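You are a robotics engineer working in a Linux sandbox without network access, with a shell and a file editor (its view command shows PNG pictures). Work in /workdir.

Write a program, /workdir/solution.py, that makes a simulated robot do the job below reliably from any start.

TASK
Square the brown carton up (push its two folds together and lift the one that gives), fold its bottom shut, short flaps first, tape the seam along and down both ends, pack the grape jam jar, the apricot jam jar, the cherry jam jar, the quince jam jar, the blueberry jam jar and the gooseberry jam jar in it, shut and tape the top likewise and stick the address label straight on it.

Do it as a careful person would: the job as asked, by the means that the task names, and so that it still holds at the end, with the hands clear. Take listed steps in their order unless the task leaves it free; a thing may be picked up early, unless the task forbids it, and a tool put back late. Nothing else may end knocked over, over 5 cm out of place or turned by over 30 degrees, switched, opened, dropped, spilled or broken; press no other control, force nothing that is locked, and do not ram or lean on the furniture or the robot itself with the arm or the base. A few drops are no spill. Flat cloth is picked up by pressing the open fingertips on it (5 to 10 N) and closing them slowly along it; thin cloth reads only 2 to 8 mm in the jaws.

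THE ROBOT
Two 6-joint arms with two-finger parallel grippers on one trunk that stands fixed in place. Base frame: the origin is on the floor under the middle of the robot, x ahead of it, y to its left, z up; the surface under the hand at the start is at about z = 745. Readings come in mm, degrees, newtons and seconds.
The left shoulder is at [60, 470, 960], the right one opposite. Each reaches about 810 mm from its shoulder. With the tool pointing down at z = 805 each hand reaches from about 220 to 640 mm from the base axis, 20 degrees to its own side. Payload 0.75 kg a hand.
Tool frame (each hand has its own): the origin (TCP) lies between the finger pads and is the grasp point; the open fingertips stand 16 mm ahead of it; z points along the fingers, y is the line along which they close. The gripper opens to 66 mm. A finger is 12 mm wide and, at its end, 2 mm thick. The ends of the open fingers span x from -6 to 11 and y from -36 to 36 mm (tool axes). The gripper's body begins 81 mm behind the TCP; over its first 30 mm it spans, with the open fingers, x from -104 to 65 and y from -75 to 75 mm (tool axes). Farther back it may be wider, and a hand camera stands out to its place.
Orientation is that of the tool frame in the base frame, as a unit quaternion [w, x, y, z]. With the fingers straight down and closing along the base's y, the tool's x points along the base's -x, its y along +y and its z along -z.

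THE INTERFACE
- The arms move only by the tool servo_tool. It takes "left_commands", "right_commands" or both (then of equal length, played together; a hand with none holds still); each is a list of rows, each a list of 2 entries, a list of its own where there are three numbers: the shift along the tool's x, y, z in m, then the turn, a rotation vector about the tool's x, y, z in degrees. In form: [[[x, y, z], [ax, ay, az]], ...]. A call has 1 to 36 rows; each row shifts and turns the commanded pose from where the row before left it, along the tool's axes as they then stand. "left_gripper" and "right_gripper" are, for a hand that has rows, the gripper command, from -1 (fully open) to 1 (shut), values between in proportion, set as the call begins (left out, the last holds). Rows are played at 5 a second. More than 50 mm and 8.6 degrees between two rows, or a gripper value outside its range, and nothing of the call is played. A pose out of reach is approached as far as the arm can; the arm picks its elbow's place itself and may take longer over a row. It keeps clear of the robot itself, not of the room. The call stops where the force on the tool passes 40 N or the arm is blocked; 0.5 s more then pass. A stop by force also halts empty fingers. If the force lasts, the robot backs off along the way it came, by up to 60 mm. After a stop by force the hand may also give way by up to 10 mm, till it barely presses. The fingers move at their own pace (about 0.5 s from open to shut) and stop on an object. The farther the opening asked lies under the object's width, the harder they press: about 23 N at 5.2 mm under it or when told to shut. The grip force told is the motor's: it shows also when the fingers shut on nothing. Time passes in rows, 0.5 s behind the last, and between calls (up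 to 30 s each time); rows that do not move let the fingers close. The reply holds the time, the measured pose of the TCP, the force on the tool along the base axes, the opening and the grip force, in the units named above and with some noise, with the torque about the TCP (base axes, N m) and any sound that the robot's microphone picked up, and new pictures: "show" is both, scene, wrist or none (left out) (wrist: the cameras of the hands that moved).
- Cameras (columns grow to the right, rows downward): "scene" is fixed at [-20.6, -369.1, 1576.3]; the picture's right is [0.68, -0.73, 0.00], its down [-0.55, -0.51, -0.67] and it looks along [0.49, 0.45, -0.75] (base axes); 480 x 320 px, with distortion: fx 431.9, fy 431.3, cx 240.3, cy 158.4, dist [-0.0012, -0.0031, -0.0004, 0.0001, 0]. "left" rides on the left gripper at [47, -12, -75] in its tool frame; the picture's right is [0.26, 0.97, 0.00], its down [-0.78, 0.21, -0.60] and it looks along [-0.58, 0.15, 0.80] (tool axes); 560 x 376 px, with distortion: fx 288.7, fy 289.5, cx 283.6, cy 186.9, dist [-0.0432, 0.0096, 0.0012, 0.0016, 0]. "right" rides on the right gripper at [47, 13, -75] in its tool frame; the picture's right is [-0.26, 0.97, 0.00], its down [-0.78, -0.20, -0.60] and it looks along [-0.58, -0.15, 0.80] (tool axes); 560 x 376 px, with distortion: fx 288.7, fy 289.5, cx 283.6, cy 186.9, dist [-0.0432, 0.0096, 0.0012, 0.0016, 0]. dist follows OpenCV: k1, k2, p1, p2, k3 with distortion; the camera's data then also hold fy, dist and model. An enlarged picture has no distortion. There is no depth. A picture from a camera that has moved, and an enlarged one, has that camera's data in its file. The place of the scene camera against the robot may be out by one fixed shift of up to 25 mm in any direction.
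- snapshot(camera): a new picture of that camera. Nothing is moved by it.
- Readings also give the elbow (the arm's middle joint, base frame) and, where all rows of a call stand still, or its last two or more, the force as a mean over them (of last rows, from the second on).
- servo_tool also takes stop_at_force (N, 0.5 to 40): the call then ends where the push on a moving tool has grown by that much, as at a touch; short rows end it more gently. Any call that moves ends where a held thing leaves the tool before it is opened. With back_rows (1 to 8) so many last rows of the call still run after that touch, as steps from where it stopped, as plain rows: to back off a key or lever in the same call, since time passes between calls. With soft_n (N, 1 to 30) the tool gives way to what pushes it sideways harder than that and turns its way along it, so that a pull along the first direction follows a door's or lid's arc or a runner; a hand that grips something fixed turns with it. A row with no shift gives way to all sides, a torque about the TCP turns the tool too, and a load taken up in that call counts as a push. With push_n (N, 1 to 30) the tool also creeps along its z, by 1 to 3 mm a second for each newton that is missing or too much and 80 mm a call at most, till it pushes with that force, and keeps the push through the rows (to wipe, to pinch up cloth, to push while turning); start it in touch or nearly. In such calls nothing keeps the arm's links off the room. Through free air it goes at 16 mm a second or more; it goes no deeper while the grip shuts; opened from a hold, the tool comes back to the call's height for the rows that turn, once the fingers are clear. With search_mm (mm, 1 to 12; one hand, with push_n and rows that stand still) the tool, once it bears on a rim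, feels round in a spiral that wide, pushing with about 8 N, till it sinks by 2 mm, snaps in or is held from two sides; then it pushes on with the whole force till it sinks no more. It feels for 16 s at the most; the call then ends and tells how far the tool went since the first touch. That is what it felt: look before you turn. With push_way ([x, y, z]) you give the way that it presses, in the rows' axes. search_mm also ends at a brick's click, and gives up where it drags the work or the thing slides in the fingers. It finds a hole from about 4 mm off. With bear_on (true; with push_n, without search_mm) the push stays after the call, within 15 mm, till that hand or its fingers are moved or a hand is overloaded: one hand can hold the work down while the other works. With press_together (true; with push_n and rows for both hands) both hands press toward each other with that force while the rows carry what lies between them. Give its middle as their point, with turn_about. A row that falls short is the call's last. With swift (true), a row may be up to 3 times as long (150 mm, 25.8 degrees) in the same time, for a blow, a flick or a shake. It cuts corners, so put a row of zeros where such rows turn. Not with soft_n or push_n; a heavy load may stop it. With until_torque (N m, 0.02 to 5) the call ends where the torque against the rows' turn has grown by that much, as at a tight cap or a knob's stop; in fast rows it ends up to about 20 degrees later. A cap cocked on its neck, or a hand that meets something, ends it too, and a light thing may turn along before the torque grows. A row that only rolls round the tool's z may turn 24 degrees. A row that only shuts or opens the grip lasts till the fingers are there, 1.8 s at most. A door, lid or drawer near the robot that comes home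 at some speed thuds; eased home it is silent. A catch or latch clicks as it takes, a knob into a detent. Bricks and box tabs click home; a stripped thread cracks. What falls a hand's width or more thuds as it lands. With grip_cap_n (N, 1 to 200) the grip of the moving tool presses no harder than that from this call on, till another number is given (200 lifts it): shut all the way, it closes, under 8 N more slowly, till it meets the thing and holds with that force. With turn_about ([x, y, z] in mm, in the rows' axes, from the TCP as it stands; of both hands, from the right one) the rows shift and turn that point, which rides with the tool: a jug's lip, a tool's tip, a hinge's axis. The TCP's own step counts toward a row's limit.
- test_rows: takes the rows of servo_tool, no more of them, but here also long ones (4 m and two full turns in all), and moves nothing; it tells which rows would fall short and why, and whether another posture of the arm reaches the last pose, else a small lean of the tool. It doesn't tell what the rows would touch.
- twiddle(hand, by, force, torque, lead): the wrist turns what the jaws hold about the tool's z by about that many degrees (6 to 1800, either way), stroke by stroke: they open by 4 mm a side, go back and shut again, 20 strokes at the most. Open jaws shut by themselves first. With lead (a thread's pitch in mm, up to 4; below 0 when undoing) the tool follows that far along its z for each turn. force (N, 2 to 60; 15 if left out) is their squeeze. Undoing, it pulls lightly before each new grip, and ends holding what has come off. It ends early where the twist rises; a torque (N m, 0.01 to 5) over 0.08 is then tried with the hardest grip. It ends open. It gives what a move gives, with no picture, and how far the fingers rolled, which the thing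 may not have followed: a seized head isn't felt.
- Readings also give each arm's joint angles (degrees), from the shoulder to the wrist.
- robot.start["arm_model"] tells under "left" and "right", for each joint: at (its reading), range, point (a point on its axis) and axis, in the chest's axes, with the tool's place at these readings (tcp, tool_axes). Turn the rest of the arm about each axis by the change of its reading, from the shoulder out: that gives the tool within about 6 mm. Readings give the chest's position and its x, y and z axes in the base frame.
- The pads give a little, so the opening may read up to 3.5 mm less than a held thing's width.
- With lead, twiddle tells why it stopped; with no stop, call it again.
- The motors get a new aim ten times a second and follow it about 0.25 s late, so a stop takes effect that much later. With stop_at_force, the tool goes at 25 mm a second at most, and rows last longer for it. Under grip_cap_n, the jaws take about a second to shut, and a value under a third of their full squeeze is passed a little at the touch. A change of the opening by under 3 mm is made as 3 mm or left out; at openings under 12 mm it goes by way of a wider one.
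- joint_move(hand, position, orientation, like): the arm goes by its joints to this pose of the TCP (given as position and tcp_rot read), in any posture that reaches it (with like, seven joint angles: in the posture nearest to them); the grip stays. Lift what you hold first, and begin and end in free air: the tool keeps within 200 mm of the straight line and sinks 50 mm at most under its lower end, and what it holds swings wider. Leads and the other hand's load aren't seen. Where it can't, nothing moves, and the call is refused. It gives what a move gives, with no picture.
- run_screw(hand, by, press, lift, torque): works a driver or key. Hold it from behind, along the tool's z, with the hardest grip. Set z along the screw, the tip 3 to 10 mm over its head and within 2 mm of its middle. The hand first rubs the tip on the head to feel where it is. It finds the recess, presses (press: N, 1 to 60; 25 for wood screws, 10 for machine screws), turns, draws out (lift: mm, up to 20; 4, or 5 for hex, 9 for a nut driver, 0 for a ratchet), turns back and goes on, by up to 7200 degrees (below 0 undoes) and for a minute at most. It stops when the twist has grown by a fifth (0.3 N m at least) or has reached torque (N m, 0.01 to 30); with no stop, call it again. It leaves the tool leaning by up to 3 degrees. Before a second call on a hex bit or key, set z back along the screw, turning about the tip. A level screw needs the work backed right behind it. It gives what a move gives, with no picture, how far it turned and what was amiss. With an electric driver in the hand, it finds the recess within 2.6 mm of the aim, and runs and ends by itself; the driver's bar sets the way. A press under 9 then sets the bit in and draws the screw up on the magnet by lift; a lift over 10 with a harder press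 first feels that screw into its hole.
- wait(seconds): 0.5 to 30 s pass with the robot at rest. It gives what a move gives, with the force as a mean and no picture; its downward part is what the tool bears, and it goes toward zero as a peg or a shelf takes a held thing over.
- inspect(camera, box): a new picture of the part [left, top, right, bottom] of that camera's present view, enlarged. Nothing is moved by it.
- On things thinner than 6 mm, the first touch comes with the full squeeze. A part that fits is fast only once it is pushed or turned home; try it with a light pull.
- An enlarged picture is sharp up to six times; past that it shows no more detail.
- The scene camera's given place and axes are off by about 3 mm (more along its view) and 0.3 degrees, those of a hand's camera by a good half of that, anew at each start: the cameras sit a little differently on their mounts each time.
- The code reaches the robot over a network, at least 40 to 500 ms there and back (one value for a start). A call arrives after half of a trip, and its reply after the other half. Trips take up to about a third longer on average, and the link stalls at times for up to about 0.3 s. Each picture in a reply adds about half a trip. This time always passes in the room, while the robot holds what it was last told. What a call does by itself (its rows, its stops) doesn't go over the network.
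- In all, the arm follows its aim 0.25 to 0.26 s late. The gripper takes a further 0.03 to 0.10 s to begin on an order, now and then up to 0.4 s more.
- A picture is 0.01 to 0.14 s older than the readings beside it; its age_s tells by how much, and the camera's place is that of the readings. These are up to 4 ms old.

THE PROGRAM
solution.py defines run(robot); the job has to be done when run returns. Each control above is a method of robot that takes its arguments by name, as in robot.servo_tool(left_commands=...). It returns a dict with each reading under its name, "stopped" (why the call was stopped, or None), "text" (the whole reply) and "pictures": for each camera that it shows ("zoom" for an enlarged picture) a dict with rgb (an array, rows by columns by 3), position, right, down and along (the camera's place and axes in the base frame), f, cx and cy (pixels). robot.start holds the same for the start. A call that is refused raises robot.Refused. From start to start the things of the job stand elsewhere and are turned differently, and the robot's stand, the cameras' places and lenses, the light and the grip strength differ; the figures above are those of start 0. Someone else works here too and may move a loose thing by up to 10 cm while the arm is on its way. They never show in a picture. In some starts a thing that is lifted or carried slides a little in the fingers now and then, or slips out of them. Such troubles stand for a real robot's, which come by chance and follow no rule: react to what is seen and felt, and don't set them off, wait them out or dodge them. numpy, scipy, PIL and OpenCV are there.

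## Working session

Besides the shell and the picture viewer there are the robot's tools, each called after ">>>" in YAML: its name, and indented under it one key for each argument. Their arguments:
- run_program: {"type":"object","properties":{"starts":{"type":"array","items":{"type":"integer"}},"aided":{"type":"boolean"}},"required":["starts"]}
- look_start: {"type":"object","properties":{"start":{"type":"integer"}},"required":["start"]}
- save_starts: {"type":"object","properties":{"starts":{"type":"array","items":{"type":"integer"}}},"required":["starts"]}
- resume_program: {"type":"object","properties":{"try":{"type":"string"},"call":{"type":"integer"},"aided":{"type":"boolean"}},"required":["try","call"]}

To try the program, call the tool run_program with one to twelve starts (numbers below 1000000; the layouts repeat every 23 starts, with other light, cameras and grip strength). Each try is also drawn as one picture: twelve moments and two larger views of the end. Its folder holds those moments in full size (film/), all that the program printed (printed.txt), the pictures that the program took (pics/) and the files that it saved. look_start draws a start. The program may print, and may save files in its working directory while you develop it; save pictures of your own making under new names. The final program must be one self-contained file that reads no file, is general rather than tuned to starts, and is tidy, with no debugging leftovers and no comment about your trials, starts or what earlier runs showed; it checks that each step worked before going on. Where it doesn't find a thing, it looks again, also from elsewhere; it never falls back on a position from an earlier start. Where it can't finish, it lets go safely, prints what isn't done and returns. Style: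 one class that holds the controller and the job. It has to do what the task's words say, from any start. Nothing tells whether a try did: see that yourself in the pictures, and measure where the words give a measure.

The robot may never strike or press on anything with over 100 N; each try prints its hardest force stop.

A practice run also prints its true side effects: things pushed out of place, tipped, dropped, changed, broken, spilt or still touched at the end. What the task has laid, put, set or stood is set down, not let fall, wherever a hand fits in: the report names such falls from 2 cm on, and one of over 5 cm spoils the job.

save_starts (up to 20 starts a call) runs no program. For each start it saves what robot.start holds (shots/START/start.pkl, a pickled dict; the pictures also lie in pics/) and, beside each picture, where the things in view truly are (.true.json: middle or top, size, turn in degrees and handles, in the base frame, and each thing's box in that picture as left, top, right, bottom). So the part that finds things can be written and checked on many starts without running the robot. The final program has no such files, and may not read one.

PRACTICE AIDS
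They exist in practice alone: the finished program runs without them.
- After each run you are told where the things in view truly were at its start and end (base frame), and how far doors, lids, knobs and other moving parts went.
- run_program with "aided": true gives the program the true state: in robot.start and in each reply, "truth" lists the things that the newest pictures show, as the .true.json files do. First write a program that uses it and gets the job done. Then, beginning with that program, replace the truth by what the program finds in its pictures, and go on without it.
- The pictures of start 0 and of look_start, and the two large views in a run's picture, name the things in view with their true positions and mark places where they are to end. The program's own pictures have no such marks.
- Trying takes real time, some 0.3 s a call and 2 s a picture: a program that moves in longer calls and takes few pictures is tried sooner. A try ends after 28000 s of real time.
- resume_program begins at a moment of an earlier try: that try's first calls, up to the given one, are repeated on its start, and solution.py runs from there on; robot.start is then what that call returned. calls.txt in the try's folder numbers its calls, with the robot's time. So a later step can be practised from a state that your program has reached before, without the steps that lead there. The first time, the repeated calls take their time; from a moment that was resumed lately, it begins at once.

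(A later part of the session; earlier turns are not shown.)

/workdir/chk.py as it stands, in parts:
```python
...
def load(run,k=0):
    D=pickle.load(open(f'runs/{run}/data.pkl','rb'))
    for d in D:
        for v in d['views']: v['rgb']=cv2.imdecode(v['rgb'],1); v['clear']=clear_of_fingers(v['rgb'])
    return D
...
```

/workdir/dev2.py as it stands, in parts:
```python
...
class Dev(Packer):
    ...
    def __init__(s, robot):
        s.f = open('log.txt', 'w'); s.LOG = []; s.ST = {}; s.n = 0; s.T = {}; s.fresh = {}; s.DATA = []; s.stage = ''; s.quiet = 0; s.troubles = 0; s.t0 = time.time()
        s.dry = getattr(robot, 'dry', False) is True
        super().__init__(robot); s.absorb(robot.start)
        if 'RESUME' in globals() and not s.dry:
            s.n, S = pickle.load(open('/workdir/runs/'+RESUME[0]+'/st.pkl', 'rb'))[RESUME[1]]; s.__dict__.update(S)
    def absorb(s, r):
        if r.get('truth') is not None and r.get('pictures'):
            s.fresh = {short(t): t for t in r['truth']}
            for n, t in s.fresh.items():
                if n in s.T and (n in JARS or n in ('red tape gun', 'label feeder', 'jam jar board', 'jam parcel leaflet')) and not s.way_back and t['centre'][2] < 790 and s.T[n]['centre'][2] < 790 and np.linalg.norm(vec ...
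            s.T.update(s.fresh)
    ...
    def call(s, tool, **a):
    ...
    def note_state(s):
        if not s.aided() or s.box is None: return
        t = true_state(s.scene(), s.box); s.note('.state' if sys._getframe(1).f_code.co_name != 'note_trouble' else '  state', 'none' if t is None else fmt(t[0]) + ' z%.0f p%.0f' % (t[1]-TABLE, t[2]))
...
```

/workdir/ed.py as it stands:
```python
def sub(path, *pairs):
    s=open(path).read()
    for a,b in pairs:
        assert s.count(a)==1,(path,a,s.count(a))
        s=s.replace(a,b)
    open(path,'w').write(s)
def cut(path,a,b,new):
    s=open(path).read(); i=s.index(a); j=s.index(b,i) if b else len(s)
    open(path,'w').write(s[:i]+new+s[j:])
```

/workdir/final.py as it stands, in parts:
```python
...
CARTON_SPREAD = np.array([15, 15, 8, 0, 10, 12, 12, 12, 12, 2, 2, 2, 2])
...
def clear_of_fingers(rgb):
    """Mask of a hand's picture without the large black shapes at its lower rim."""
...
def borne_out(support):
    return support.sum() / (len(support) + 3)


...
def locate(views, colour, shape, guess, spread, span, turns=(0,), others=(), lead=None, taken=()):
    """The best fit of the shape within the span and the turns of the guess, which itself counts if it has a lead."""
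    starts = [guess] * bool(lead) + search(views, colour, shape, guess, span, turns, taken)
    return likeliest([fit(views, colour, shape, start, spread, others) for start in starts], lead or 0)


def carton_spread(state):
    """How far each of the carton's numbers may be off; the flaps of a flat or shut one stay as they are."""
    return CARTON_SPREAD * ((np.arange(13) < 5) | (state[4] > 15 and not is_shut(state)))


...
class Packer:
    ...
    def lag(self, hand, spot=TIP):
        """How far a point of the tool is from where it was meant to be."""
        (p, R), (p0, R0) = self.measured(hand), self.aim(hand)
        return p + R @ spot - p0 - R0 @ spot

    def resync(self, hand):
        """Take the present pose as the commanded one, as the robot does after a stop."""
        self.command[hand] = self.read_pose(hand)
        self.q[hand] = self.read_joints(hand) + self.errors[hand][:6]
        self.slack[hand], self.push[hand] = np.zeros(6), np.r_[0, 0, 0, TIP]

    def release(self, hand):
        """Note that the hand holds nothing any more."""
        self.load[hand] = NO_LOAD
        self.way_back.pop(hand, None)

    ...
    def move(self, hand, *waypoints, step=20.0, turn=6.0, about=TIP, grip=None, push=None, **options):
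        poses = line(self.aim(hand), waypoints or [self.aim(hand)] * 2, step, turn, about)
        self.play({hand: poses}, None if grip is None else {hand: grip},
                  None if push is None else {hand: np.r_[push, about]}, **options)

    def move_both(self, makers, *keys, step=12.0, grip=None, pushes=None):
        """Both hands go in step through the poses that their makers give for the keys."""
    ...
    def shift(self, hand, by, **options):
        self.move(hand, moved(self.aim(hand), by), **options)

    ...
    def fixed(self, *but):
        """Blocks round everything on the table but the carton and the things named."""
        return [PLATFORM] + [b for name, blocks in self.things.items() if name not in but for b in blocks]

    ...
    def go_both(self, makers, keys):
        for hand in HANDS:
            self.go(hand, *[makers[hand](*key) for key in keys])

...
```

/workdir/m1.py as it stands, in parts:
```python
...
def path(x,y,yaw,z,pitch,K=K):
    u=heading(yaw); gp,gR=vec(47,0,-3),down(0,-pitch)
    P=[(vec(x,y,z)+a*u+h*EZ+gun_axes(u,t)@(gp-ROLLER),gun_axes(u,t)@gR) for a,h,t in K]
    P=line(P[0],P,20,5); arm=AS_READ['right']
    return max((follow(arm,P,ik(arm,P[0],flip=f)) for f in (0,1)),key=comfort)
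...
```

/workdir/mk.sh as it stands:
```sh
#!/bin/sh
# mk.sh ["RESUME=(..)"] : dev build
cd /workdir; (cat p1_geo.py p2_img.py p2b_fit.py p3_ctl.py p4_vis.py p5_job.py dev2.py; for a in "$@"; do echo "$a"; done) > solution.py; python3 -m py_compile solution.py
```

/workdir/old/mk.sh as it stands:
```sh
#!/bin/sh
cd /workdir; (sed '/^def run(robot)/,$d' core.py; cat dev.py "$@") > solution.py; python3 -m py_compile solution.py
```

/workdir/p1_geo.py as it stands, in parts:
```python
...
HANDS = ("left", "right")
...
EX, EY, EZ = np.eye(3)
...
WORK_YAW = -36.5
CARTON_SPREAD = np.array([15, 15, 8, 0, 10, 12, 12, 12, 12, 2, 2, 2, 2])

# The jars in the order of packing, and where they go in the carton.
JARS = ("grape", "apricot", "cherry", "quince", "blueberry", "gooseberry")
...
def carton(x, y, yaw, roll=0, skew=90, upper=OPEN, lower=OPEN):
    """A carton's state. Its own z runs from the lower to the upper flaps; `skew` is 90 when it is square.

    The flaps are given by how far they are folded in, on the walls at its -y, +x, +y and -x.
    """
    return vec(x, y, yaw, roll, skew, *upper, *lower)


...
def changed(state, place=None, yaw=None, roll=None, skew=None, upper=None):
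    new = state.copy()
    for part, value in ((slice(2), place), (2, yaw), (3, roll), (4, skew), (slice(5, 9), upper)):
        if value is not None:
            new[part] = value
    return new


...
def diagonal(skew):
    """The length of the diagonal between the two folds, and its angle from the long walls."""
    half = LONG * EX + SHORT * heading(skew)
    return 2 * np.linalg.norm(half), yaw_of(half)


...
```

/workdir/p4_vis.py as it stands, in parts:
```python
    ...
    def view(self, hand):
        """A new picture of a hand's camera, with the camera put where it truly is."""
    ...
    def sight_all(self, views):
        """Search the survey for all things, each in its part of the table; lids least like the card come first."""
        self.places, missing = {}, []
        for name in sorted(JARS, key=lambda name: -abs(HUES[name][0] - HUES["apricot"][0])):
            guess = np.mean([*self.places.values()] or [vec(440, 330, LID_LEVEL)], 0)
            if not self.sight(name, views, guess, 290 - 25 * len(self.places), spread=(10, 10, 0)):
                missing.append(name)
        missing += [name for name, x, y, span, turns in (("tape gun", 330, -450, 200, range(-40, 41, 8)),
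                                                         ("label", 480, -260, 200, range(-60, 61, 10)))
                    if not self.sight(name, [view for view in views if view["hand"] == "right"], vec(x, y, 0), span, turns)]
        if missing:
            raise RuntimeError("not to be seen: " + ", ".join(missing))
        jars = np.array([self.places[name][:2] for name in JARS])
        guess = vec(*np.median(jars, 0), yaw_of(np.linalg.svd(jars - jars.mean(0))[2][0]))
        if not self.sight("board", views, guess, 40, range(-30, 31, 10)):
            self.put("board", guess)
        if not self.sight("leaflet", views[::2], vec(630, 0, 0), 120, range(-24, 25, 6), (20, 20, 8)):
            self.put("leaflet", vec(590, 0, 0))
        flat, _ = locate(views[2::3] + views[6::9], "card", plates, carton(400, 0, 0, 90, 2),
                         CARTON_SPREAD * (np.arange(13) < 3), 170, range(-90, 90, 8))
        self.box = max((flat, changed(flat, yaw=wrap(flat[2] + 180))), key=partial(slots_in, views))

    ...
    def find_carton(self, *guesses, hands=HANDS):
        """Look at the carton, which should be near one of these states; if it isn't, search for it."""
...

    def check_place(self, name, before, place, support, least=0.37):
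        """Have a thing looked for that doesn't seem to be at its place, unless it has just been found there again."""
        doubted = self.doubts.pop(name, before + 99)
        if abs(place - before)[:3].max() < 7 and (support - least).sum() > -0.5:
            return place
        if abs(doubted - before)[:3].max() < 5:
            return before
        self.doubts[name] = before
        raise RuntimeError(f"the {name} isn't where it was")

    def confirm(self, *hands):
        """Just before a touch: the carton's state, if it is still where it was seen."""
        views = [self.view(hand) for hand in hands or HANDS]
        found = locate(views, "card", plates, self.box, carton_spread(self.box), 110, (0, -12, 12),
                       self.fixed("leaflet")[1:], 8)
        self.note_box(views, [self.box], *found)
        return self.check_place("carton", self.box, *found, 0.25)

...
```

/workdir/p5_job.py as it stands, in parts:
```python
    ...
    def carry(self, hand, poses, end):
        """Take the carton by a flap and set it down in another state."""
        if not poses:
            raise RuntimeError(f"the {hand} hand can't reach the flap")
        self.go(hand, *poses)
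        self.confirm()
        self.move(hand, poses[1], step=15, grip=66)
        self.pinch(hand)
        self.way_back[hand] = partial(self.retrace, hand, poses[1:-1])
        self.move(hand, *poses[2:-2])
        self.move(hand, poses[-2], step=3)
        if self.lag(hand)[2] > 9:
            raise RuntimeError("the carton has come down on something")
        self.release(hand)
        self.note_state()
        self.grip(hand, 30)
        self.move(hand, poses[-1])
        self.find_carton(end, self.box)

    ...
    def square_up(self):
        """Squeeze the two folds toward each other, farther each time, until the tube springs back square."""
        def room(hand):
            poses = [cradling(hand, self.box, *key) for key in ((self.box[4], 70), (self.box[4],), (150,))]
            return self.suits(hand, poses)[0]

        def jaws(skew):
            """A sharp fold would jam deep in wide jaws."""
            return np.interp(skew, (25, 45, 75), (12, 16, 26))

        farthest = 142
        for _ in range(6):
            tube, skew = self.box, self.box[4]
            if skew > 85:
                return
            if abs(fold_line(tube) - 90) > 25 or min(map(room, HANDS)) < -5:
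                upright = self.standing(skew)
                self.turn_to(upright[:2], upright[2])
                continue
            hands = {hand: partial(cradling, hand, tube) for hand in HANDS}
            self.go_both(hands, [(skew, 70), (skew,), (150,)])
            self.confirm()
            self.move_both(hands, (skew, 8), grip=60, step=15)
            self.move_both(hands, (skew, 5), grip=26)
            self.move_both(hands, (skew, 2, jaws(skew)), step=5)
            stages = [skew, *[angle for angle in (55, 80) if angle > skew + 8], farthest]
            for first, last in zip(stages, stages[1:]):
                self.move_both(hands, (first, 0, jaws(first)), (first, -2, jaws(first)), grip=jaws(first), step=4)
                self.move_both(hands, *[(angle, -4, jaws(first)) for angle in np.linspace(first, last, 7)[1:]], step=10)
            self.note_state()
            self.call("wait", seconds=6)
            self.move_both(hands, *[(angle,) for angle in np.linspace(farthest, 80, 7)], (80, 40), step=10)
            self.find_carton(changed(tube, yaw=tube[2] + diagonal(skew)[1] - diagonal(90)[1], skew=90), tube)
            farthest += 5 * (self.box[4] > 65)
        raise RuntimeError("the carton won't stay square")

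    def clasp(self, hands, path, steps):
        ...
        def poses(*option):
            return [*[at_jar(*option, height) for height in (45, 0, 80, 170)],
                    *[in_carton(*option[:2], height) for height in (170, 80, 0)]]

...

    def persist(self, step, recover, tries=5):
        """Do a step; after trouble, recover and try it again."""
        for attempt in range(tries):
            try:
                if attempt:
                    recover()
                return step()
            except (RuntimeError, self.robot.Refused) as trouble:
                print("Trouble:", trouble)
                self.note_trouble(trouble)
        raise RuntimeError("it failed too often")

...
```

```bash
cd /workdir && for d in runs/11[6-9]_* runs/120_*; do grep -B1 -A1 "^TROUBLE.*isn't where" $d/log.txt | grep -E "CONF|conf|SEE|see|TROUBLE" | paste - - | sed 's/-0 /0 /g; s/\[0 0 0 0|0 0 0 0\]//; s/TROUBLE//; s/check_place.*call/call/' | cut -c1-210 | sed "s|^|$(basename $d) |"; done; for s in 54 61; do grep -E "BOX|CONF|conf|TROUBLE|state|MOVED" runs/120_start$s/log.txt | cut -c1-130 | head -24; done
```

```text
117_start0   CONF 406 42 y9.3 r90 k-1.5 [-8 -1 5 -5|1 -2 0 -1] 0.35/100 err 2 -4 -1 0 -4 -8 -1 5 -5	 set_up:1580/open_up:1449/confirm:1325/call 77
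117_start0   CONF 408 44 y8.1 r90 k-1.2 [-8 -1 5 -5|1 -2 0 -1] 0.34/50 err 3 -7 -1 0 -3 -8 -1 5 -5	 set_up:1580/open_up:1459/confirm:1325/call 105
117_start0   CONF 394 57 y9.0 r90 k-1.5 [-8 -1 5 -5|1 -2 0 -1] 0.42/69 err -7 -4 0 0 -4 -8 0 5 -4	 lay_out:1375/slide:1429/confirm:1325/call 127
118_start0   SEE pack grape 442 409 809 0.20/23 err 33 10 -3	 wrapped:2326/pack:2011/confirm_thing:1343/call 701
118_start21   CONF 337 23 y86.8 r0 k13.4 [-1 1 -9 -2|0 0 0 0] 0.35/103 err -6 -31 10 17 -29 -1 2 0 -3	 set_up:1597/square_up:1537/confirm:1337/call 230
118_start29   CONF 365 100 y-27.3 r0 k93.5 [1 -6 34 4|1 -1 0 4] 0.44/225 err -30 45 4 0 55 2 -16 41 1	 shove:1577/clasp:1550/confirm:1337/call 283
119_start13   CONF 369 -48 y-25.8 r90 k15.2  0.80/36 err 14 -6 0 0 7 0 0 -1 1	 lay_out:1398/slide:1456/confirm:1349/call 211
119_start19   SEE pack quince 471 417 811 0.06/24 err -80 65 -0	 wrapped:2395/pack:2080/confirm_thing:1355/call 528
119_start4   SEE pack apricot 504 457 813 0.17/24 err 11 54 1	 wrapped:2395/pack:2080/confirm_thing:1355/call 408
119_start7   SEE pack quince 515 344 812 0.08/24 err 76 -21 0	 wrapped:2395/pack:2080/confirm_thing:1355/call 491
120_start54 .conf 372 71 y-2.2 r90 k3.5  0.86/45	 set_up:1652/open_up:1504/confirm:1360/call 73
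120_start54   CONF 371 79 y-1.3 r90 k7.4  0.78/80 err 3 12 -1 0 5 0 0 0 1	 set_up:1652/open_up:1494/confirm:1360/call 106
120_start61   CONF 424 -95 y-4.9 r90 k8.4  0.77/58 err 6 3 1 0 6 0 0 0 0	 lay_out:1415/slide:1473/confirm:1360/call 50
  BOX 391 51 y-2.2 r90 k3.4 [0 0 0 0|0 0 0 0] 0.84/242 err -0 -3 -0 -0 1 0 0 0 0
  CONF 394 53 y-1.4 r90 k12.0 [0 0 0 0|0 0 0 0] 0.75/34 err 3 -1 0 0 10 0 0 0 0
  BOX 364 62 y-1.3 r90 k4.0 [0 0 0 0|0 0 0 0] 0.76/242 err -3 -2 -0 0 2 0 0 0 0
.conf 370 65 y-1.4 r90 k2.9 [0 0 0 0|0 0 0 0] 0.74/83
.conf 372 71 y-2.2 r90 k3.5 [0 0 0 0|0 0 0 0] 0.86/45
TROUBLE set_up:1652/open_up:1504/confirm:1360/check_place:1352 the carton isn't where it was call 73
  state 369 68 y-1.3 r90 k2.1 [-0 -0 0 -2|0 -0 0 0] z6 p-0
  BOX 370 80 y-2.5 r90 k3.1 [0 0 0 0|0 0 0 0] 0.80/227 err 2 -1 1 0 1 0 0 0 0
  CONF 375 81 y-3.6 r90 k11.7 [0 0 0 0|0 0 0 0] 0.78/34 err 6 -0 -0 -0 10 0 0 -0 1
  BOX 363 64 y-1.1 r90 k4.3 [0 0 0 0|0 0 0 0] 0.79/241 err -4 -2 -0 0 2 0 0 0 0
  CONF 371 79 y-1.3 r90 k7.4 [0 0 0 0|0 0 0 0] 0.78/80 err 3 12 -1 -0 5 0 0 -0 1
TROUBLE set_up:1652/open_up:1494/confirm:1360/check_place:1352 the carton isn't where it was call 106
  state 368 67 y-0.8 r90 k2.1 [0 -0 0 -1|0 -0 0 0] z6 p-0
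  BOX 370 65 y-0.1 r90 k2.9 [0 0 0 0|0 0 0 0] 0.78/234 err 2 -2 1 0 1 0 0 0 0
.conf 370 68 y-1.4 r90 k3.1 [0 0 0 0|0 0 0 0] 0.66/85
.conf 371 71 y-2.1 r90 k2.8 [0 0 0 0|0 0 0 0] 0.83/43
.state 365 70 y-0.4 r90 k12.1 [-0 -0 0 -1|0 -0 0 0] z18 p-0
.state 358 70 y-0.3 r91 k25.5 [2 0 0 -1|0 -0 0 0] z35 p-0
.state 287 67 y-0.2 r93 k96.3 [3 0 2 -1|0 -0 3 0] z75 p0
  BOX 350 68 y0.1 r90 k36.5 [-4 9 -2 0|-1 -0 2 1] 0.74/338 err 0 -0 0 -0 -2 0 0 0 0
.conf 351 69 y0.2 r90 k38.6 [-2 -2 -2 -3|-2 -0 2 1] 0.74/235
TROUBLE wrapped:2441/set_up:1657/carry:1553 the carton has come down on something call 158
  state 363 67 y77.1 r1 k47.7 [-4 0 -10 9|-1 -0 2 1] z121 p1
  BOX 360 -125 y175.6 r90 k14.0 [0 0 0 0|0 0 0 0] 0.23/321 err 40 21 90 24 -19 1 0 6 -1
  BOX 416 -95 y-5.4 r90 k3.0 [0 0 0 0|0 0 0 0] 0.91/218 err -3 3 0 0 1 0 0 0 0
  CONF 424 -95 y-4.9 r90 k8.4 [0 0 0 0|0 0 0 0] 0.77/58 err 6 3 1 -0 6 0 0 0 0
TROUBLE lay_out:1415/slide:1473/confirm:1360/check_place:1352 the carton isn't where it was call 50
  state 419 -99 y-5.6 r90 k2.1 [0 0 0 0|0 0 0 0] z6 p0
  BOX 416 -95 y-5.4 r90 k3.0 [0 0 0 0|0 0 0 0] 0.91/219 err -3 4 0 0 1 0 0 0 0
  CONF 424 -95 y-4.9 r90 k8.2 [0 0 0 0|0 0 0 0] 0.75/59 err 6 3 1 -0 6 0 0 0 0
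  BOX 370 -94 y0.2 r90 k2.7 [0 0 0 0|0 0 0 0] 0.84/226 err -4 3 1 -0 1 0 0 -0 0
.conf 372 -93 y0.0 r90 k1.9 [0 0 0 0|0 0 0 0] 0.79/85
.conf 374 -97 y2.1 r90 k1.8 [0 0 0 0|0 0 0 0] 0.81/37
.state 373 -103 y0.9 r90 k11.0 [0 -0 0 0|-0 -0 0 -0] z17 p-0
.state 365 -103 y0.8 r90 k26.5 [0 -0 0 0|-0 -0 0 -0] z35 p-0
.state 297 -100 y0.9 r87 k93.9 [0 -0 1 0|3 -0 0 -0] z76 p0
  BOX 355 -99 y1.1 r90 k32.8 [-4 0 -2 0|-3 -0 -0 0] 0.76/320 err -4 4 0 0 -2 -4 0 -4 0
.conf 355 -100 y1.2 r90 k32.6 [-0 0 -3 -0|-3 -0 -0 0] 0.73/281
.state 360 -50 y86.4 r172 k133.4 [-4 0 -2 0|-0 -0 0 -2] z127 p3
  BOX 371 -55 y78.2 r0 k44.6 [-1 -2 1 0|1 2 0 0] 0.83/416 err -3 3 -0 -0 -1 -1 -2 1 2
  CONF 371 -52 y78.7 r0 k44.6 [-1 0 -0 -2|1 2 0 0] 0.83/194 err -3 6 0 -0 -1 0 1 0 -1
TROUBLE square_up:1599/move_both:1018/play:1001/check:970 stopped in row 11 (left hand): the force on the tool passed its limit at
  state 395 -75 y105.7 r-0 k2.0 [3 -1 1 -2|1 2 0 0] z119 p0
  BOX 408 -61 y99.3 r0 k25.8 [3 -0 3 -1|3 3 2 -0] 0.82/742 err -2 5 1 -0 1 2 0 2 -0
  CONF 406 -60 y99.0 r0 k25.4 [2 -2 4 -2|2 2 2 -0] 0.80/234 err -4 6 0 -0 0 1 -1 0 -1
TROUBLE square_up:1599/move_both:1018/play:1001/check:970 stopped in row 12 (right hand): the arm was blocked; the commanded pose 
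  state 429 -92 y115.6 r-3 k11.8 [2 -1 2 -1|3 3 2 -0] z119 p0
  BOX 437 -77 y112.2 r0 k24.9 [0 1 2 2|3 3 1 0] 0.85/347 err -3 6 -1 -0 -0 -1 2 1 3
```

```bash
cd /workdir && cat chk.py | head -40; cat ed.py; cat vt.py | head -50
```

```text
import sys,pickle; from solution import *
def load(run,k=0):
    D=pickle.load(open(f'runs/{run}/data.pkl','rb'))
    for d in D:
        for v in d['views']: v['rgb']=cv2.imdecode(v['rgb'],1); v['clear']=clear_of_fingers(v['rgb'])
    return D
if __name__=='__main__':
  D=load(sys.argv[1]); V=D[0]['views']; E=D[1]['errors']
  F=[(k,f) for k,f in enumerate(map(table_features,V)) if f]
  P=[]
  for a,one in F:
    for b,other in F:
      if b<a:
        for r in matched_rays(one,other):
            (C1,R1),(C2,R2)=[camera_pose(V[k],E[V[k]['hand']]) for k in (a,b)]
            w1,w2=unit(R1@r[0]),unit(R2@r[1]); t=np.linalg.lstsq(np.c_[w1,-w2],C2-C1,rcond=None)[0]
            if w1@w2<.95: P.append((C1+t[0]*w1+C2+t[1]*w2)/2)
  P=np.array(P); print(len(P))
  for y in range(-700,700,100):
    print(y,[('%d:%.1f'%(len(q),np.median(q[:,2])-745) if len(q)>3 else '-') for x in range(200,700,100) for q in [P[(abs(P[:,0]-x-50)<50)&(abs(P[:,1]-y-50)<50)]]])
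def sub(path, *pairs):
    s=open(path).read()
    for a,b in pairs:
        assert s.count(a)==1,(path,a,s.count(a))
        s=s.replace(a,b)
    open(path,'w').write(s)
def cut(path,a,b,new):
    s=open(path).read(); i=s.index(a); j=s.index(b,i) if b else len(s)
    open(path,'w').write(s[:i]+new+s[j:])
"""vision test helpers"""
from chk import *; from mont import mont
import time
def prep(run):
    D=load(run); V=D[0]['views']; E=D[1]['errors']
    for v in V: v['C'],v['R']=camera_pose(v,E[v['hand']])
    tint={h:table_tint([v for v in V if v['hand']==h]) for h in HANDS}
    for d in D:
        for v in d['views']: v['tint']=tint[v['hand']]; v['arm']=arm_blocks(*v['arms'][HANDS[v['hand']=='left']][:2])
    return D
def others(d):
    A=d['views'][0]['arms']; return [PLATFORM][:0]+[b for n,bl in d['things'].items() if n!='leaflet' for b in bl]+[b for h in HANDS for b in arm_blocks(*A[h][:2])[:4]+arm_blocks(*A[h][:2])[5:]]
def drawn(v,sheets,oth=(),base=None,sc=1):
    im=(v['rgb'][...,::-1] if base is None else base).copy(); im=cv2.resize(im,None,fx=sc,fy=sc,interpolation=cv2.INTER_CUBIC)
    i,e,a,o=seen_edges(v['C'],sheets,list(oth))
    for p,k in zip(project(v,e),o): cv2.circle(im,tuple(int(round((c+.5)*sc-.5)) for c in p),1,(255,0,0) if k else (0,255,0),-1)
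    return im[::-1,::-1].copy()
def surv(k):
    V=pickle.load(open(f'surv/{k}.pkl','rb'))[0]; T=pickle.load(open(f'truth/{k}.pkl','rb'))
    tint={h:table_tint([v for v in V if v['hand']==h]) for h in HANDS}
    for v in V: v['tint']=tint[v['hand']]; v['arm']=[]
    return V,T
```

```bash
cd /workdir && cat dry.py; cat fin.py
```

```text
"""kinematic dry run of the dev build on layouts"""
import pickle,os,sys,time,numpy as np
os.environ['OMP_NUM_THREADS']='1'
sys.path.insert(0,'/workdir')
from solution import *
import solution as S
class Fake:
    dry=True
    class Refused(Exception): pass
    def __init__(s,k): s.start=pickle.load(open(f'/workdir/shots/0/start.pkl','rb')); s.r=dict(s.start); s.b=None
    def reply(s,**a):
        b=s.b; st=[f.name for f in traceback.extract_stack()]
        for h in HANDS:
            p,R=fk(AS_READ[h],b.q[h]); x,y,z,w=Rotation.from_matrix(R).as_quat()
            s.r.update({h+'_position':p,h+'_tcp_rot':[w,x,y,z],h+'_joint angles':np.insert(b.q[h],2,0)})
            if h+'_gripper' in a: s.r[h+'_gripper_width']=max(33*(1-a[h+'_gripper']),3 if 'pinch' in st else 48 if 'pack' in st else 20 if 'take_gun' in st else 3)
        return dict(s.r,stopped=None,text='',pictures={},heard='ripsnap')
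    def __getattr__(s,k): return s.reply
class Dry(Dev):
    def find_things(s):
        T=s.L; r=s.rng; off=r.normal(0,3,2); N=lambda c: vec(*c[:2])+off
        for n in JARS: s.put(n,vec(*N(T[n]['centre']),LID_LEVEL))
        g=T['red tape gun']; s.put('tape gun',vec(*N(g['handles'][0]),g['yaw']))
        g=T['address label']; s.put('label',vec(*N(g['centre']),g['yaw']+90))
        g=T['jam jar board']; s.put('board',vec(*N(g['centre']),g['yaw']+90))
        s.put('leaflet',s.leaf); s.things.pop('unseen')
        s.box=true_state(T,carton(400,0,T['brown carton']['yaw'],90,2))[0]; s.box[:2]+=off; s.box[5:]=0; s.note('FLAT',s.box[:5])
        for h in HANDS: s.park(h)
    def find(s,hand,name,yaw,aside=(0,0,0),**o): s.look(hand,vec(*s.places[name][:2],TABLE+60)+aside,yaw,**o)
    def find_carton(s,*g,hands=HANDS):
        if g:
            by=sys._getframe(1).f_code.co_name; sd={'open_up':(10,8,5),'carry':(6,6,3),'slide':(4,2,1)}.get(by,(2,2,1))
            s.box=g[0].copy(); s.box[:3]+=s.rng.normal(0,1,3)*sd
        for h in hands: s.park(h)
        s.note('  BOX',fmt(s.box))
    def confirm(s,*h): return s.box
    def confirm_thing(s,h,n): return s.places[n]
    def see_gun(s): pass
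    def taped(s):
        M,u,v=s.upright()
        for hand in HANDS: end=SIDE[hand]*u; s.look(hand,M+50*EZ+80*end,yaw_of(-end)-30*SIDE[hand],(45,55),(280,240)); s.park(hand)
        return True
    def labelled(s): s.lab=getattr(s,'lab',0)+1; return s.lab>1
    def aided(s): return False
    def mark(s,n): pass
    def bear(s,*a,**k): return np.zeros(3)
def leaf(k):
    if not os.path.exists(f'/workdir/truth/leaf{k}.pkl'):
        import vt; V,T=vt.surv(k); x,sup=locate(V[::2],'white',leaflet_shape,vec(630,0,0),(20,20,8),120,range(-24,25,6)); pickle.dump(x,open(f'/workdir/truth/leaf{k}.pkl','wb'))
    return pickle.load(open(f'/workdir/truth/leaf{k}.pkl','rb'))
def make(k):
    os.chdir('/workdir'); L=leaf(k%23); os.makedirs(f'/tmp/dry/{k}',exist_ok=True); os.chdir(f'/tmp/dry/{k}')
    f=Fake(k); b=Dry(f); f.b=b; b.L=pickle.load(open(f'/workdir/truth/{k%23}.pkl','rb')); b.rng=np.random.default_rng(k); b.leaf=L; return b
def one(k):
    t=time.time(); b=make(k); sys.stdout=open('/dev/null','w')
    try: b.work(); o='end'
    except Exception as e: o='' if 'until' in repr(e) else f'FAIL {b.stage}: {e!r} '+'/'.join(f'{x.name}:{x.lineno}' for x in traceback.extract_tb(e.__traceback__)[-3:])
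    log=open('log.txt').read().split('\n'); out=[]
    for l in log:
        w=l.split()
        if not w: continue
        if w[0]=='TROUBLE': out.append('!'+w[1].split('/')[-2].split(':')[0]+'/'+w[1].split('/')[-1].split(':')[0])
        elif w[0]=='WAY': out.append('W')
        elif w[0] in('GOAL','STAND','TURN','SHOVE','ROLL','righting','TIP','LABEL','PACK','SWERVE'): out.append('' if w[0] in('PACK','SWERVE') and float(w[-1])>=2 else w[0][:2]+(w[-1] if float(w[-1])<6 else ''))
        elif w[0]=='PLAN' and float(w[3])<0: out.append(w[2][:6]+w[3])
    return f'{k} {" ".join(out)} {o} {time.time()-t:.0f}s'
if __name__=='__main__':
    from multiprocessing import Pool
    with Pool(2) as p:
        for r in p.imap(one,[int(a) for a in sys.argv[1:]] or range(23)): print(r,flush=True)
"""clean build -> final.py"""
import re,sys
s=''.join(open(f).read() for f in 'p1_geo.py p2_img.py p2b_fit.py p3_ctl.py p4_vis.py p5_job.py'.split())
s=''.join(l for l in s.splitlines(True) if not re.match(r'\s*self\.(note\w*|mark)\(',l))
open('final.py','w').write(s); compile(s,'final.py','exec'); print(len(s.splitlines()),'lines',len(s),'chars')
```

```bash
cd /workdir && cat > t40.py <<'E'
from chk import *; import glob,os
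for run in sorted(glob.glob('runs/119_*')+glob.glob('runs/120_*')):
    run=os.path.basename(run)
    if not os.path.exists(f'runs/{run}/data.pkl'): continue
    D=pickle.load(open(f'runs/{run}/data.pkl','rb')); o=[]
    for d in D:
        if d['kind']=='carton' and d['by']=='confirm' and d['guesses'][0][4]<15 and d['true'] is not None:
            for v in d['views']: v['rgb']=cv2.imdecode(v['rgb'],1); v['clear']=clear_of_fingers(v['rgb'])
            oth=[b for n,bl in d['things'].items() if n!='leaflet' for b in bl]; g=d['guesses'][0]
            x,s=locate(d['views'],'card',plates,g,CARTON_SPREAD*(np.arange(13)<3),110,(0,-12,12),oth,8)
            f=lambda a:','.join('%.0f'%v for v in a[:3])
            o.append(f"[true-g {f(d['true']-g)} old {f(d['found']-g)} new {f(x-g)} {borne_out(s):.2f}/{len(s)}]")
    print(run,*o,flush=True)
E
python3 t40.py | sed 's/-0,/0,/g; s/-0 /0 /g'
```

```text
119_start10 [true-g -2,-5,-1 old 2,-2,0 new 2,-1,0 0.76/74] [true-g -1,-4,-1 old 4,-2,-1 new 4,1,0 0.80/79] [true-g 2,2,-2 old 6,6,-2 new 6,9,-2 0.86/37] [true-g -3,-4,-1 old -1,-1,0 new -1,-1,0 0.81/79] [true-g -3,-4,-1 old 1,0,-1 new 2,0,0 0.63/102] [true-g -2,-1,-1 old 3,6,-1 new 3,5,-1 0.82/44]
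119_start13 [true-g -5,3,1 old 3,0,1 new -4,1,0 0.56/62] [true-g -6,3,0 old 2,-2,1 new 2,-3,2 0.82/95] [true-g -3,-6,1 old 3,-7,2 new 4,-10,2 0.76/42] [true-g -7,1,1 old 1,0,-1 new 1,0,-1 0.78/119] [true-g -5,3,0 old 1,3,-1 new -2,5,-1 0.74/80] [true-g -5,3,0 old 9,-3,0 new 1,1,0 0.60/46] [true-g -5,4,0 old 9,-3,0 new 2,1,0 0.68/46]
119_start19 [true-g 4,-2,0 old 1,1,0 new 1,1,0 0.88/118] [true-g 3,-2,0 old 1,-1,0 new -1,-2,0 0.79/79] [true-g 3,-1,0 old 0,2,-1 new 1,2,-1 0.79/89] [true-g 5,5,-1 old 2,4,-2 new 3,9,-2 0.83/37]
119_start29 [true-g -2,5,1 old 1,1,1 new 2,0,1 0.67/117] [true-g -1,4,1 old 3,1,-1 new 3,1,-1 0.80/85] [true-g 1,7,0 old 5,5,-1 new 5,5,-1 0.83/39]
119_start4 [true-g 3,4,1 old 1,1,0 new 1,2,0 0.83/69] [true-g 6,5,1 old 5,3,0 new 5,4,0 0.82/95] [true-g 7,8,0 old 7,7,0 new 7,8,0 0.90/40]
119_start7 [true-g -1,2,0 old 2,1,0 new 2,0,0 0.62/61] [true-g -2,1,0 old -1,-1,-1 new -1,-1,-1 0.67/89] [true-g 0,5,0 old 2,2,-1 new 2,4,-1 0.63/50]
120_start47 [true-g 3,-2,-2 old 1,-1,-1 new 0,0,0 0.65/74] [true-g 4,-2,-1 old 3,0,-1 new 3,1,0 0.70/99] [true-g 6,3,-2 old 5,7,-2 new 6,8,-2 0.77/52]
120_start48 [true-g 2,-1,-1 old 2,-1,-1 new 2,-1,-1 0.75/73] [true-g 2,1,-1 old 4,0,-1 new 3,1,-1 0.75/93] [true-g 4,4,-2 old 5,4,-2 new 5,5,-2 0.73/42]
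120_start51
120_start52 [true-g -2,5,1 old 2,1,1 new 2,1,1 0.67/113] [true-g 0,4,0 old 0,1,0 new 1,0,0 0.73/63] [true-g 0,4,0 old 3,0,-1 new 3,0,-1 0.73/94] [true-g 0,4,0 old 3,3,-1 new 3,0,-1 0.85/52]
120_start54 [true-g 0,3,1 old 3,2,1 new 1,1,2 0.55/41] [true-g 4,3,0 old 6,3,0 new 6,5,0 0.74/84] [true-g 5,6,0 old 8,8,-1 new 8,10,-1 0.85/45] [true-g -2,1,-1 old 4,1,-1 new -2,0,0 0.52/44] [true-g 4,3,0 old 8,15,0 new 7,7,0 0.74/82] [true-g -2,2,-1 old 0,3,-1 new 0,3,-1 0.65/84] [true-g -1,4,-1 old 2,6,-2 new 2,6,-2 0.83/43]
120_start56 [true-g -1,-1,-1 old 3,-1,0 new 3,0,0 0.61/74] [true-g 0,-2,-1 old 4,-1,-1 new 3,1,0 0.71/83] [true-g 2,4,-1 old 6,5,-1 new 6,8,-1 0.86/35]
120_start57 [true-g 1,1,-1 old 1,0,-2 new 1,0,-2 0.70/104] [true-g 1,2,-2 old 2,1,-2 new 2,1,-2 0.66/50]
120_start58 [true-g 2,3,0 old 1,1,0 new 1,1,0 0.77/69] [true-g 3,3,0 old 4,1,-1 new 4,1,-1 0.74/99] [true-g 5,6,-1 old 5,0,-1 new 6,5,-1 0.88/56]
120_start59 [true-g -2,3,1 old 3,0,1 new -1,1,1 0.62/61] [true-g -3,3,0 old 3,-1,1 new 3,-1,2 0.70/105] [true-g -2,-4,3 old 3,-3,3 new 4,-7,3 0.86/46]
120_start60 [true-g -2,-5,-1 old 0,-3,1 new 1,-3,1 0.65/77] [true-g -1,-5,0 old 2,-2,0 new 0,-3,0 0.53/48] [true-g 3,-5,0 old 5,-2,1 new 5,-3,1 0.61/101] [true-g 5,-8,1 old 6,-2,2 new 6,-5,2 0.74/41]
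120_start61 [true-g 3,-4,0 old 9,0,0 new -4,1,1 0.66/60] [true-g 3,-4,0 old 8,-1,0 new -4,0,1 0.66/60] [true-g 4,-4,-1 old 2,0,0 new 2,1,0 0.78/88] [true-g 6,-8,1 old 3,-3,2 new 3,-5,2 0.83/35]
120_start62 [true-g -1,5,0 old 1,1,0 new 1,1,0 0.67/64] [true-g -2,4,-1 old 2,-1,-1 new -3,-2,-1 0.69/55] [true-g 1,5,0 old 4,0,-1 new 3,1,-1 0.78/90] [true-g 3,8,-1 old 6,4,-2 new 6,5,-2 0.83/40]
```

```bash
cd /workdir && python3 - <<'E'
from ed import *
sub('p4_vis.py',
('''    def check_place(self, name, before, place, support, least=0.37):''','''    def check_place(self, name, before, place, support, least=0.37, within=7):'''),
('''abs(place - before)[:3].max() < 7 and (support''','''abs(place - before)[:3].max() < within and (support'''),
('''        views = [self.view(hand) for hand in hands or HANDS]
        found = locate(views, "card", plates, self.box, carton_spread(self.box), 110, (0, -12, 12),
                       self.fixed("leaflet")[1:], 8)
''','''        views, flat = [self.view(hand) for hand in hands or HANDS], self.box[4] <= 15
        spread = FLAT_SPREAD if flat else carton_spread(self.box)
        found = locate(views, "card", plates, self.box, spread, 110, (0, -12, 12), self.fixed("leaflet")[1:], 8)
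'''),
('''*found, 0.25)''','''*found, 0.25, 13 if flat else 7)'''),
('''carton(400, 0, 0, 90, 2),
                         CARTON_SPREAD * (np.arange(13) < 3), 170, range(-90, 90, 8))''','''carton(400, 0, 0, 90, 2), FLAT_SPREAD, 170,
                         range(-90, 90, 8))'''))
sub('p1_geo.py',('''2, 2, 2, 2])
''','''2, 2, 2, 2])
FLAT_SPREAD = CARTON_SPREAD * (np.arange(13) < 3)
'''))
sub('p5_job.py',
('''        self.move(hand, *poses[2:-2])
        self.move(hand, poses[-2], step=3)
        if self.lag(hand)[2] > 9:
            raise RuntimeError("the carton has come down on something")
        self.release(hand)
''','''        self.move(hand, *poses[2:-2])
        self.release(hand)
        self.move(hand, poses[-2], step=3)
        self.shift(hand, max(0, self.lag(hand)[2] - 5) * EZ)
'''),
('recover, tries=5)','recover, tries=7)'))
cut('p5_job.py','        def jaws(skew):','        farthest = 142','')
cut('p5_job.py','            hands = {hand: partial(cradling, hand, tube)','        raise RuntimeError("the carton won\'t stay square")','''            hands = {hand: partial(cradling, hand, tube) for hand in HANDS}
            width, end = (26, farthest) if skew > 57 else (np.interp(skew, (28, 52), (8, 15)), 108)
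            self.go_both(hands, [(skew, 70), (skew,), (150,)])
            self.confirm()
            self.move_both(hands, (skew, 10), grip=60, step=15)
            self.move_both(hands, (skew, 7), grip=26)
            self.move_both(hands, (skew, 9, width), step=5)
            self.move_both(hands, (skew, 9, width), grip=width)
            self.move_both(hands, (skew, 0, width), step=4)
            self.move_both(hands, *[(angle, -4, width) for angle in np.linspace(skew, end, 12)], step=10)
            self.note_state()
            self.call("wait", seconds=6)
            self.move_both(hands, *[(angle, 0, width) for angle in np.linspace(end, skew, 8)], (skew, 30), step=10)
            sprung = 65 if end < farthest else 90
            self.find_carton(changed(tube, yaw=tube[2] + diagonal(skew)[1] - diagonal(sprung)[1], skew=sprung), tube)
            farthest += 5 * (skew > 57)
''')
sub('p5_job.py',('''        """Squeeze the two folds toward each other, farther each time, until the tube springs back square."""''','''        """Squeeze the two folds toward each other, farther each time, until the tube springs back square.

        Half-open jaws centre the folds; a sharp fold would jam deep in them, so it is pushed with narrow ones.
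        """'''),('''        for _ in range(6):
            tube, skew''','''        for _ in range(8):
            tube, skew'''))
sub('dev2.py',('''; s.__dict__.update(S)
''','''; s.__dict__.update(S)
            if 'AT' in globals():
                s.n = AT[0]; s.box = carton(*AT[1])
                for h in HANDS: s.resync(h)
                s.find_carton()
'''))
E
grep -vE '^\.[0-9]+ s ' runs/120_start51/log.txt | grep -v '^\.see' | cut -c1-200 | head -30; grep -n "MARK" runs/120_start4[78]/log.txt; grep -A6 "^TROUBLE" runs/120_start61/log.txt | cut -c1-120 | tail -32
```

```text
== 0 finding the things
MARK 0 call 0 t0 cpu0 mb98
calibrated 1830 1.92 [[-0.39, 0.37, -0.29, 1.01, 0.11, -1.65, 2.51, -0.82, -0.52, -0.06, -0.07, 0.01, 0.41, -0.02], [0.92, -0.03, 0.44, -3.3, -0.88, 3.14, -1.31, 1.17, -0.35, -0.03, -0.1, -0.0, -0.13,
calibrated 1830 0.58 [[-0.23, -0.12, -0.47, 1.19, 0.2, -1.69, 2.86, -0.29, -1.85, -0.07, 0.06, 0.0, -0.01, 0.35], [0.92, 0.29, 0.15, -3.42, -0.62, 3.25, 0.34, 0.81, -2.45, -0.12, -0.3, 0.01, -0.11, -0
  BOX 364 -91 y-3.4 r90 k4.1 [0 0 0 0|0 0 0 0] 0.85/224 err -4 -4 0 -0 2 0 0 0 0
== 1 squaring the carton up
MARK 1 call 45 t67 cpu28 mb247
GOAL [368.  15.   0.] 0
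  BOX 363 -91 y-3.4 r90 k4.2 [0 0 0 0|0 0 0 0] 0.86/224 err -4 -4 -0 -0 2 0 0 0 0
  BOX 364 -91 y-3.2 r90 k4.1 [0 0 0 0|0 0 0 0] 0.86/225 err -4 -4 0 -0 2 0 0 0 0
  BOX 364 -91 y-3.3 r90 k4.3 [0 0 0 0|0 0 0 0] 0.85/225 err -4 -4 0 -0 2 0 0 0 0
  BOX 364 -91 y-3.4 r90 k4.2 [0 0 0 0|0 0 0 0] 0.85/224 err -4 -4 -0 -0 2 0 0 0 0
  BOX 363 -91 y-3.3 r90 k4.1 [0 0 0 0|0 0 0 0] 0.85/224 err -4 -4 0 -0 2 0 0 0 0
  BOX 363 -91 y-3.4 r90 k4.2 [0 0 0 0|0 0 0 0] 0.86/224 err -4 -4 -0 -0 2 0 0 0 0
  BOX 364 -91 y-3.2 r90 k4.1 [0 0 0 0|0 0 0 0] 0.86/225 err -4 -4 0 -0 2 0 0 0 0
TROUBLE wrapped:2441/set_up:1652/open_up:1488/lay_out:1417 the flat carton won't slide into place call 66
  state 368 -88 y-3.3 r90 k2.0 [0 0 0 0|0 0 0 0] z7 p0
.68 p let_go:2243 |l [288 294 1135] e[-0.1 0.1 0.8] F[-1 0 0] w66
.69 p draw_off:2233 |l [292 309 1208] e[-0.3 -0.4 -1.3] F[-4 1 -7] w66
.70 p let_go:2243 |r [291 -300 1129] e[-0.3 0.2 0.9] F[0 0 0] w66
.71 p draw_off:2233 |r [293 -314 1202] e[0 -1.7 -0.9] F[-5 -3 -7] w66
  BOX 364 -90 y-2.8 r90 k4.0 [0 0 0 0|0 0 0 0] 0.83/218 err -4 -3 1 -0 2 0 0 0 0
GOAL [368.  15.   0.] 0
  BOX 364 -91 y-2.9 r90 k4.1 [0 0 0 0|0 0 0 0] 0.84/218 err -4 -3 0 -0 2 0 0 0 0
  BOX 364 -91 y-2.8 r90 k4.2 [0 0 0 0|0 0 0 0] 0.83/219 err -3 -3 0 -0 2 0 0 0 0
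  BOX 364 -90 y-2.9 r90 k4.2 [0 0 0 0|0 0 0 0] 0.84/219 err -4 -3 0 -0 2 0 0 0 0
  BOX 364 -90 y-2.9 r90 k4.2 [0 0 0 0|0 0 0 0] 0.83/219 err -4 -3 0 -0 2 0 0 0 0
  BOX 364 -90 y-2.8 r90 k4.0 [0 0 0 0|0 0 0 0] 0.84/220 err -4 -3 1 -0 2 0 0 0 0
  BOX 364 -90 y-2.9 r90 k4.2 [0 0 0 0|0 0 0 0] 0.84/219 err -4 -3 0 -0 2 0 0 0 0
  BOX 364 -90 y-2.8 r90 k4.1 [0 0 0 0|0 0 0 0] 0.83/220 err -3 -3 1 -0 2 0 0 0 0
runs/120_start47/log.txt:2:MARK 0 call 0 t0 cpu0 mb98
runs/120_start47/log.txt:51:MARK 1 call 45 t67 cpu28 mb249
runs/120_start48/log.txt:2:MARK 0 call 0 t0 cpu0 mb98
runs/120_start48/log.txt:51:MARK 1 call 45 t57 cpu28 mb246
--
TROUBLE square_up:1599/move_both:1018/play:1001/check:970 stopped in row 11 (left hand): the force on the tool passed it
  state 395 -75 y105.7 r-0 k2.0 [3 -1 1 -2|1 2 0 0] z119 p0
.143 p let_go:2243 |l [368 38 892] e[5.3 1.9 6.2] F[3 -3 -4] w43
.144 p draw_off:2233 |l [343 78 946] e[4.6 1.4 11 ] F[0 -1 -2] w43
.145 p let_go:2243 |r [424 -174 893] e[-4.1 5.9 7.2] F[4 0 -5] w50
.146 p draw_off:2233 |r [442 -216 948] e[-3.6 7.4 12.6] F[2 1 -2] w50
.147 s park:1184 |l [302 134 1099] e[-1.7 -1.4 -7.6] F[-1 0 -6] w43
--
TROUBLE square_up:1599/move_both:1018/play:1001/check:970 stopped in row 12 (right hand): the arm was blocked; the comma
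  state 429 -92 y115.6 r-3 k11.8 [2 -1 2 -1|3 3 2 -0] z119 p0
.179 p let_go:2243 |l [372 7 891] e[2.2 0.5 3.9] F[1 -4 -4] w50
.180 p draw_off:2233 |l [340 40 947] e[3.9 0.2 10.7] F[3 -3 -2] w50
.181 p let_go:2243 |r [484 -184 895] e[0.5 1.1 5.4] F[9 3 -5] w50
.182 p draw_off:2233 |r [511 -219 955] e[-2 2.9 15 ] F[-12 -3 -2] w50
.183 s park:1184 |l [289 85 977] e[2.4 -2.5 -0.5] F[4 -8 -3] w50
--
TROUBLE square_up:1599/move_both:1018/play:1001/check:970 stopped in row 11 (left hand): the force on the tool passed it
  state 382 -89 y105.7 r-0 k12.3 [2 -1 1 -2|4 2 1 1] z119 p0
.224 p let_go:2243 |l [341 18 892] e[1.3 0.2 7.7] F[2 -4 -6] w53
.225 p draw_off:2233 |l [313 57 947] e[1.3 0.1 12.9] F[0 -3 -1] w53
.226 p let_go:2243 |r [419 -188 891] e[-1.3 3.2 7.5] F[4 1 -5] w50
.227 p draw_off:2233 |r [439 -228 947] e[-2.5 5.2 13.2] F[2 0 0] w50
.228 s park:1184 |l [146 420 1660] e[4.7 -1.7 -2.8] F[0 2 -7] w53
--
TROUBLE square_up:1599/move_both:1018/play:1001/check:970 stopped in row 12 (right hand): the arm was blocked; the comma
  state 399 -114 y117.0 r-3 k11.6 [2 -2 2 -2|4 1 1 1] z120 p0
.255 p let_go:2243 |l [340 -16 889] e[1.9 0.7 3.2] F[1 -3 -5] w50
.256 p draw_off:2233 |l [307 15 946] e[3.9 -0.7 10.4] F[2 -2 -3] w50
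.257 p let_go:2243 |r [456 -205 896] e[-0.1 1 7 ] F[-2 0 -4] w50
.258 p draw_off:2233 |r [485 -239 953] e[-1 2.8 13.5] F[0 0 0] w50
.259 s park:1184 |l [256 60 976] e[2.4 -2.8 -0.2] F[3 -8 -3] w50
```

```bash
cd /workdir && ./mk.sh "MAXTROUBLE=4" "UNTIL=2" "RESUME=('120_start47',1)" "AT=(148,(384,42,80,0,27))"
```

```text
(no output)
```

>>> resume_program:
  try: "120_start47"
  call: 148
  aided: true

```text
start 47: the program ran to its end; ended at 482 s after 88 calls; force stops 0; side effects: none; picture: runs/121_start47/film.png
truly, at the start (base frame, mm): grape jam jar middle [573.0, 440.0, 783.0], turned 136.0 degrees; brown carton inside top [314.0, -72.0, 818.0], turned 11.0 degrees; apricot jam jar middle [517.0, 510.0, 783.0], turned 114.0 degrees; cherry jam jar middle [504.0, 385.0, 783.0], turned 148.0 degrees; quince jam jar middle [448.0, 455.0, 783.0], turned 123.0 degrees; blueberry jam jar middle [435.0, 330.0, 783.0], turned 128.0 degrees; gooseberry jam jar middle [379.0, 400.0, 783.0], turned 140.0 degrees; address label middle [441.0, -212.0, 820.0], turned -96.0 degrees; brown carton left top flap middle [262.0, 43.0, 753.0], turned to 0.0 degrees (shut 90.0, open 0.0); brown carton front top flap middle [290.0, 52.0, 747.0], turned to 0.0 degrees (shut 90.0, open 0.0); brown carton left wall middle [276.0, -36.0, 753.0], turned to 2.0 degrees (shut 90.0, open 0.0); brown carton back top flap middle [428.0, 78.0, 756.0], turned to 0.0 degrees (shut 90.0, open 0.0); brown carton left bottom flap middle [291.0, -115.0, 753.0], turned to 0.0 degrees (shut 90.0, open 0.0); brown carton back wall middle [443.0, -5.0, 756.0], turned to 178.0 degrees (shut 90.0, open 0.0); brown carton front bottom flap middle [321.0, -113.0,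 747.0], turned to 0.0 degrees (shut 90.0, open 0.0); brown carton right top flap middle [458.0, 79.0, 749.0], turned to -0.0 degrees (shut 90.0, open 0.0)
truly, at the end (base frame, mm): brown carton middle [376.0, 69.0, 864.0], turned 144.0 degrees; grape jam jar middle [573.0, 440.0, 783.0], turned 136.0 degrees; brown carton inside top [334.0, 11.0, 906.0], turned 144.0 degrees; apricot jam jar middle [517.0, 510.0, 783.0], turned 114.0 degrees; quince jam jar middle [448.0, 455.0, 783.0], turned 123.0 degrees; blueberry jam jar middle [435.0, 330.0, 783.0], turned 128.0 degrees; address label middle [441.0, -212.0, 820.0], turned -96.0 degrees; brown carton right bottom flap middle [249.0, 72.0, 944.0], turned to -0.0 degrees (shut 90.0, open 0.0); brown carton front bottom flap middle [376.0, 69.0, 948.0], turned to -1.5 degrees (shut 90.0, open 0.0); brown carton back bottom flap middle [285.0, -45.0, 948.0], turned to -3.0 degrees (shut 90.0, open 0.0); brown carton left bottom flap middle [414.0, -48.0, 944.0], turned to -1.2 degrees (shut 90.0, open 0.0); brown carton right wall middle [249.0, 72.0, 864.0], turned to 87.1 degrees (shut 90.0, open 0.0); brown carton back wall middle [286.0, -44.0, 864.0], turned to 92.9 degrees (shut 90.0, open 0.0); brown carton left wall middle [413.0, -47.0, 864.0], turned to 87.1 degrees (shut 90.0, open 0.0); label feeder middle [467.0, -215.0, 782.0], turned -96.0 degrees; red tape gun middle [407.0, -427.0, 774.0], turned 6.0 degrees
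truly, parts that move: brown carton left top flap turns from 90 (shut) to 0 (open) degrees: 0 at the start, -1.7 to 0.3 on the way, -1.3 at the end; brown carton front top flap turns from 90 (shut) to 0 (open) degrees: 0 at the start, -0.1 to 4.5 on the way, 1 at the end; brown carton left wall turns from 90 (shut) to 0 (open) degrees: 2 at the start, 2 to 135 on the way, 87.1 at the end; brown carton back top flap turns from 90 (shut) to 0 (open) degrees: 0 at the start, -1.1 to 2.2 on the way, 0.3 at the end; brown carton left bottom flap turns from 90 (shut) to 0 (open) degrees: 0 at the start, -1.5 to 0 on the way, -1.2 at the end; brown carton back wall turns from 90 (shut) to 0 (open) degrees: 178 at the start, 45 to 178 on the way, 92.9 at the end; brown carton front bottom flap turns from 90 (shut) to 0 (open) degrees: 0 at the start, -2 to 1.8 on the way, -1.5 at the end; brown carton right top flap turns from 90 (shut) to 0 (open) degrees: -0 at the start, -0.3 to 0.6 on the way, 0.6 at the end
EXC shutting and taping its bottom KeyError('until')
```

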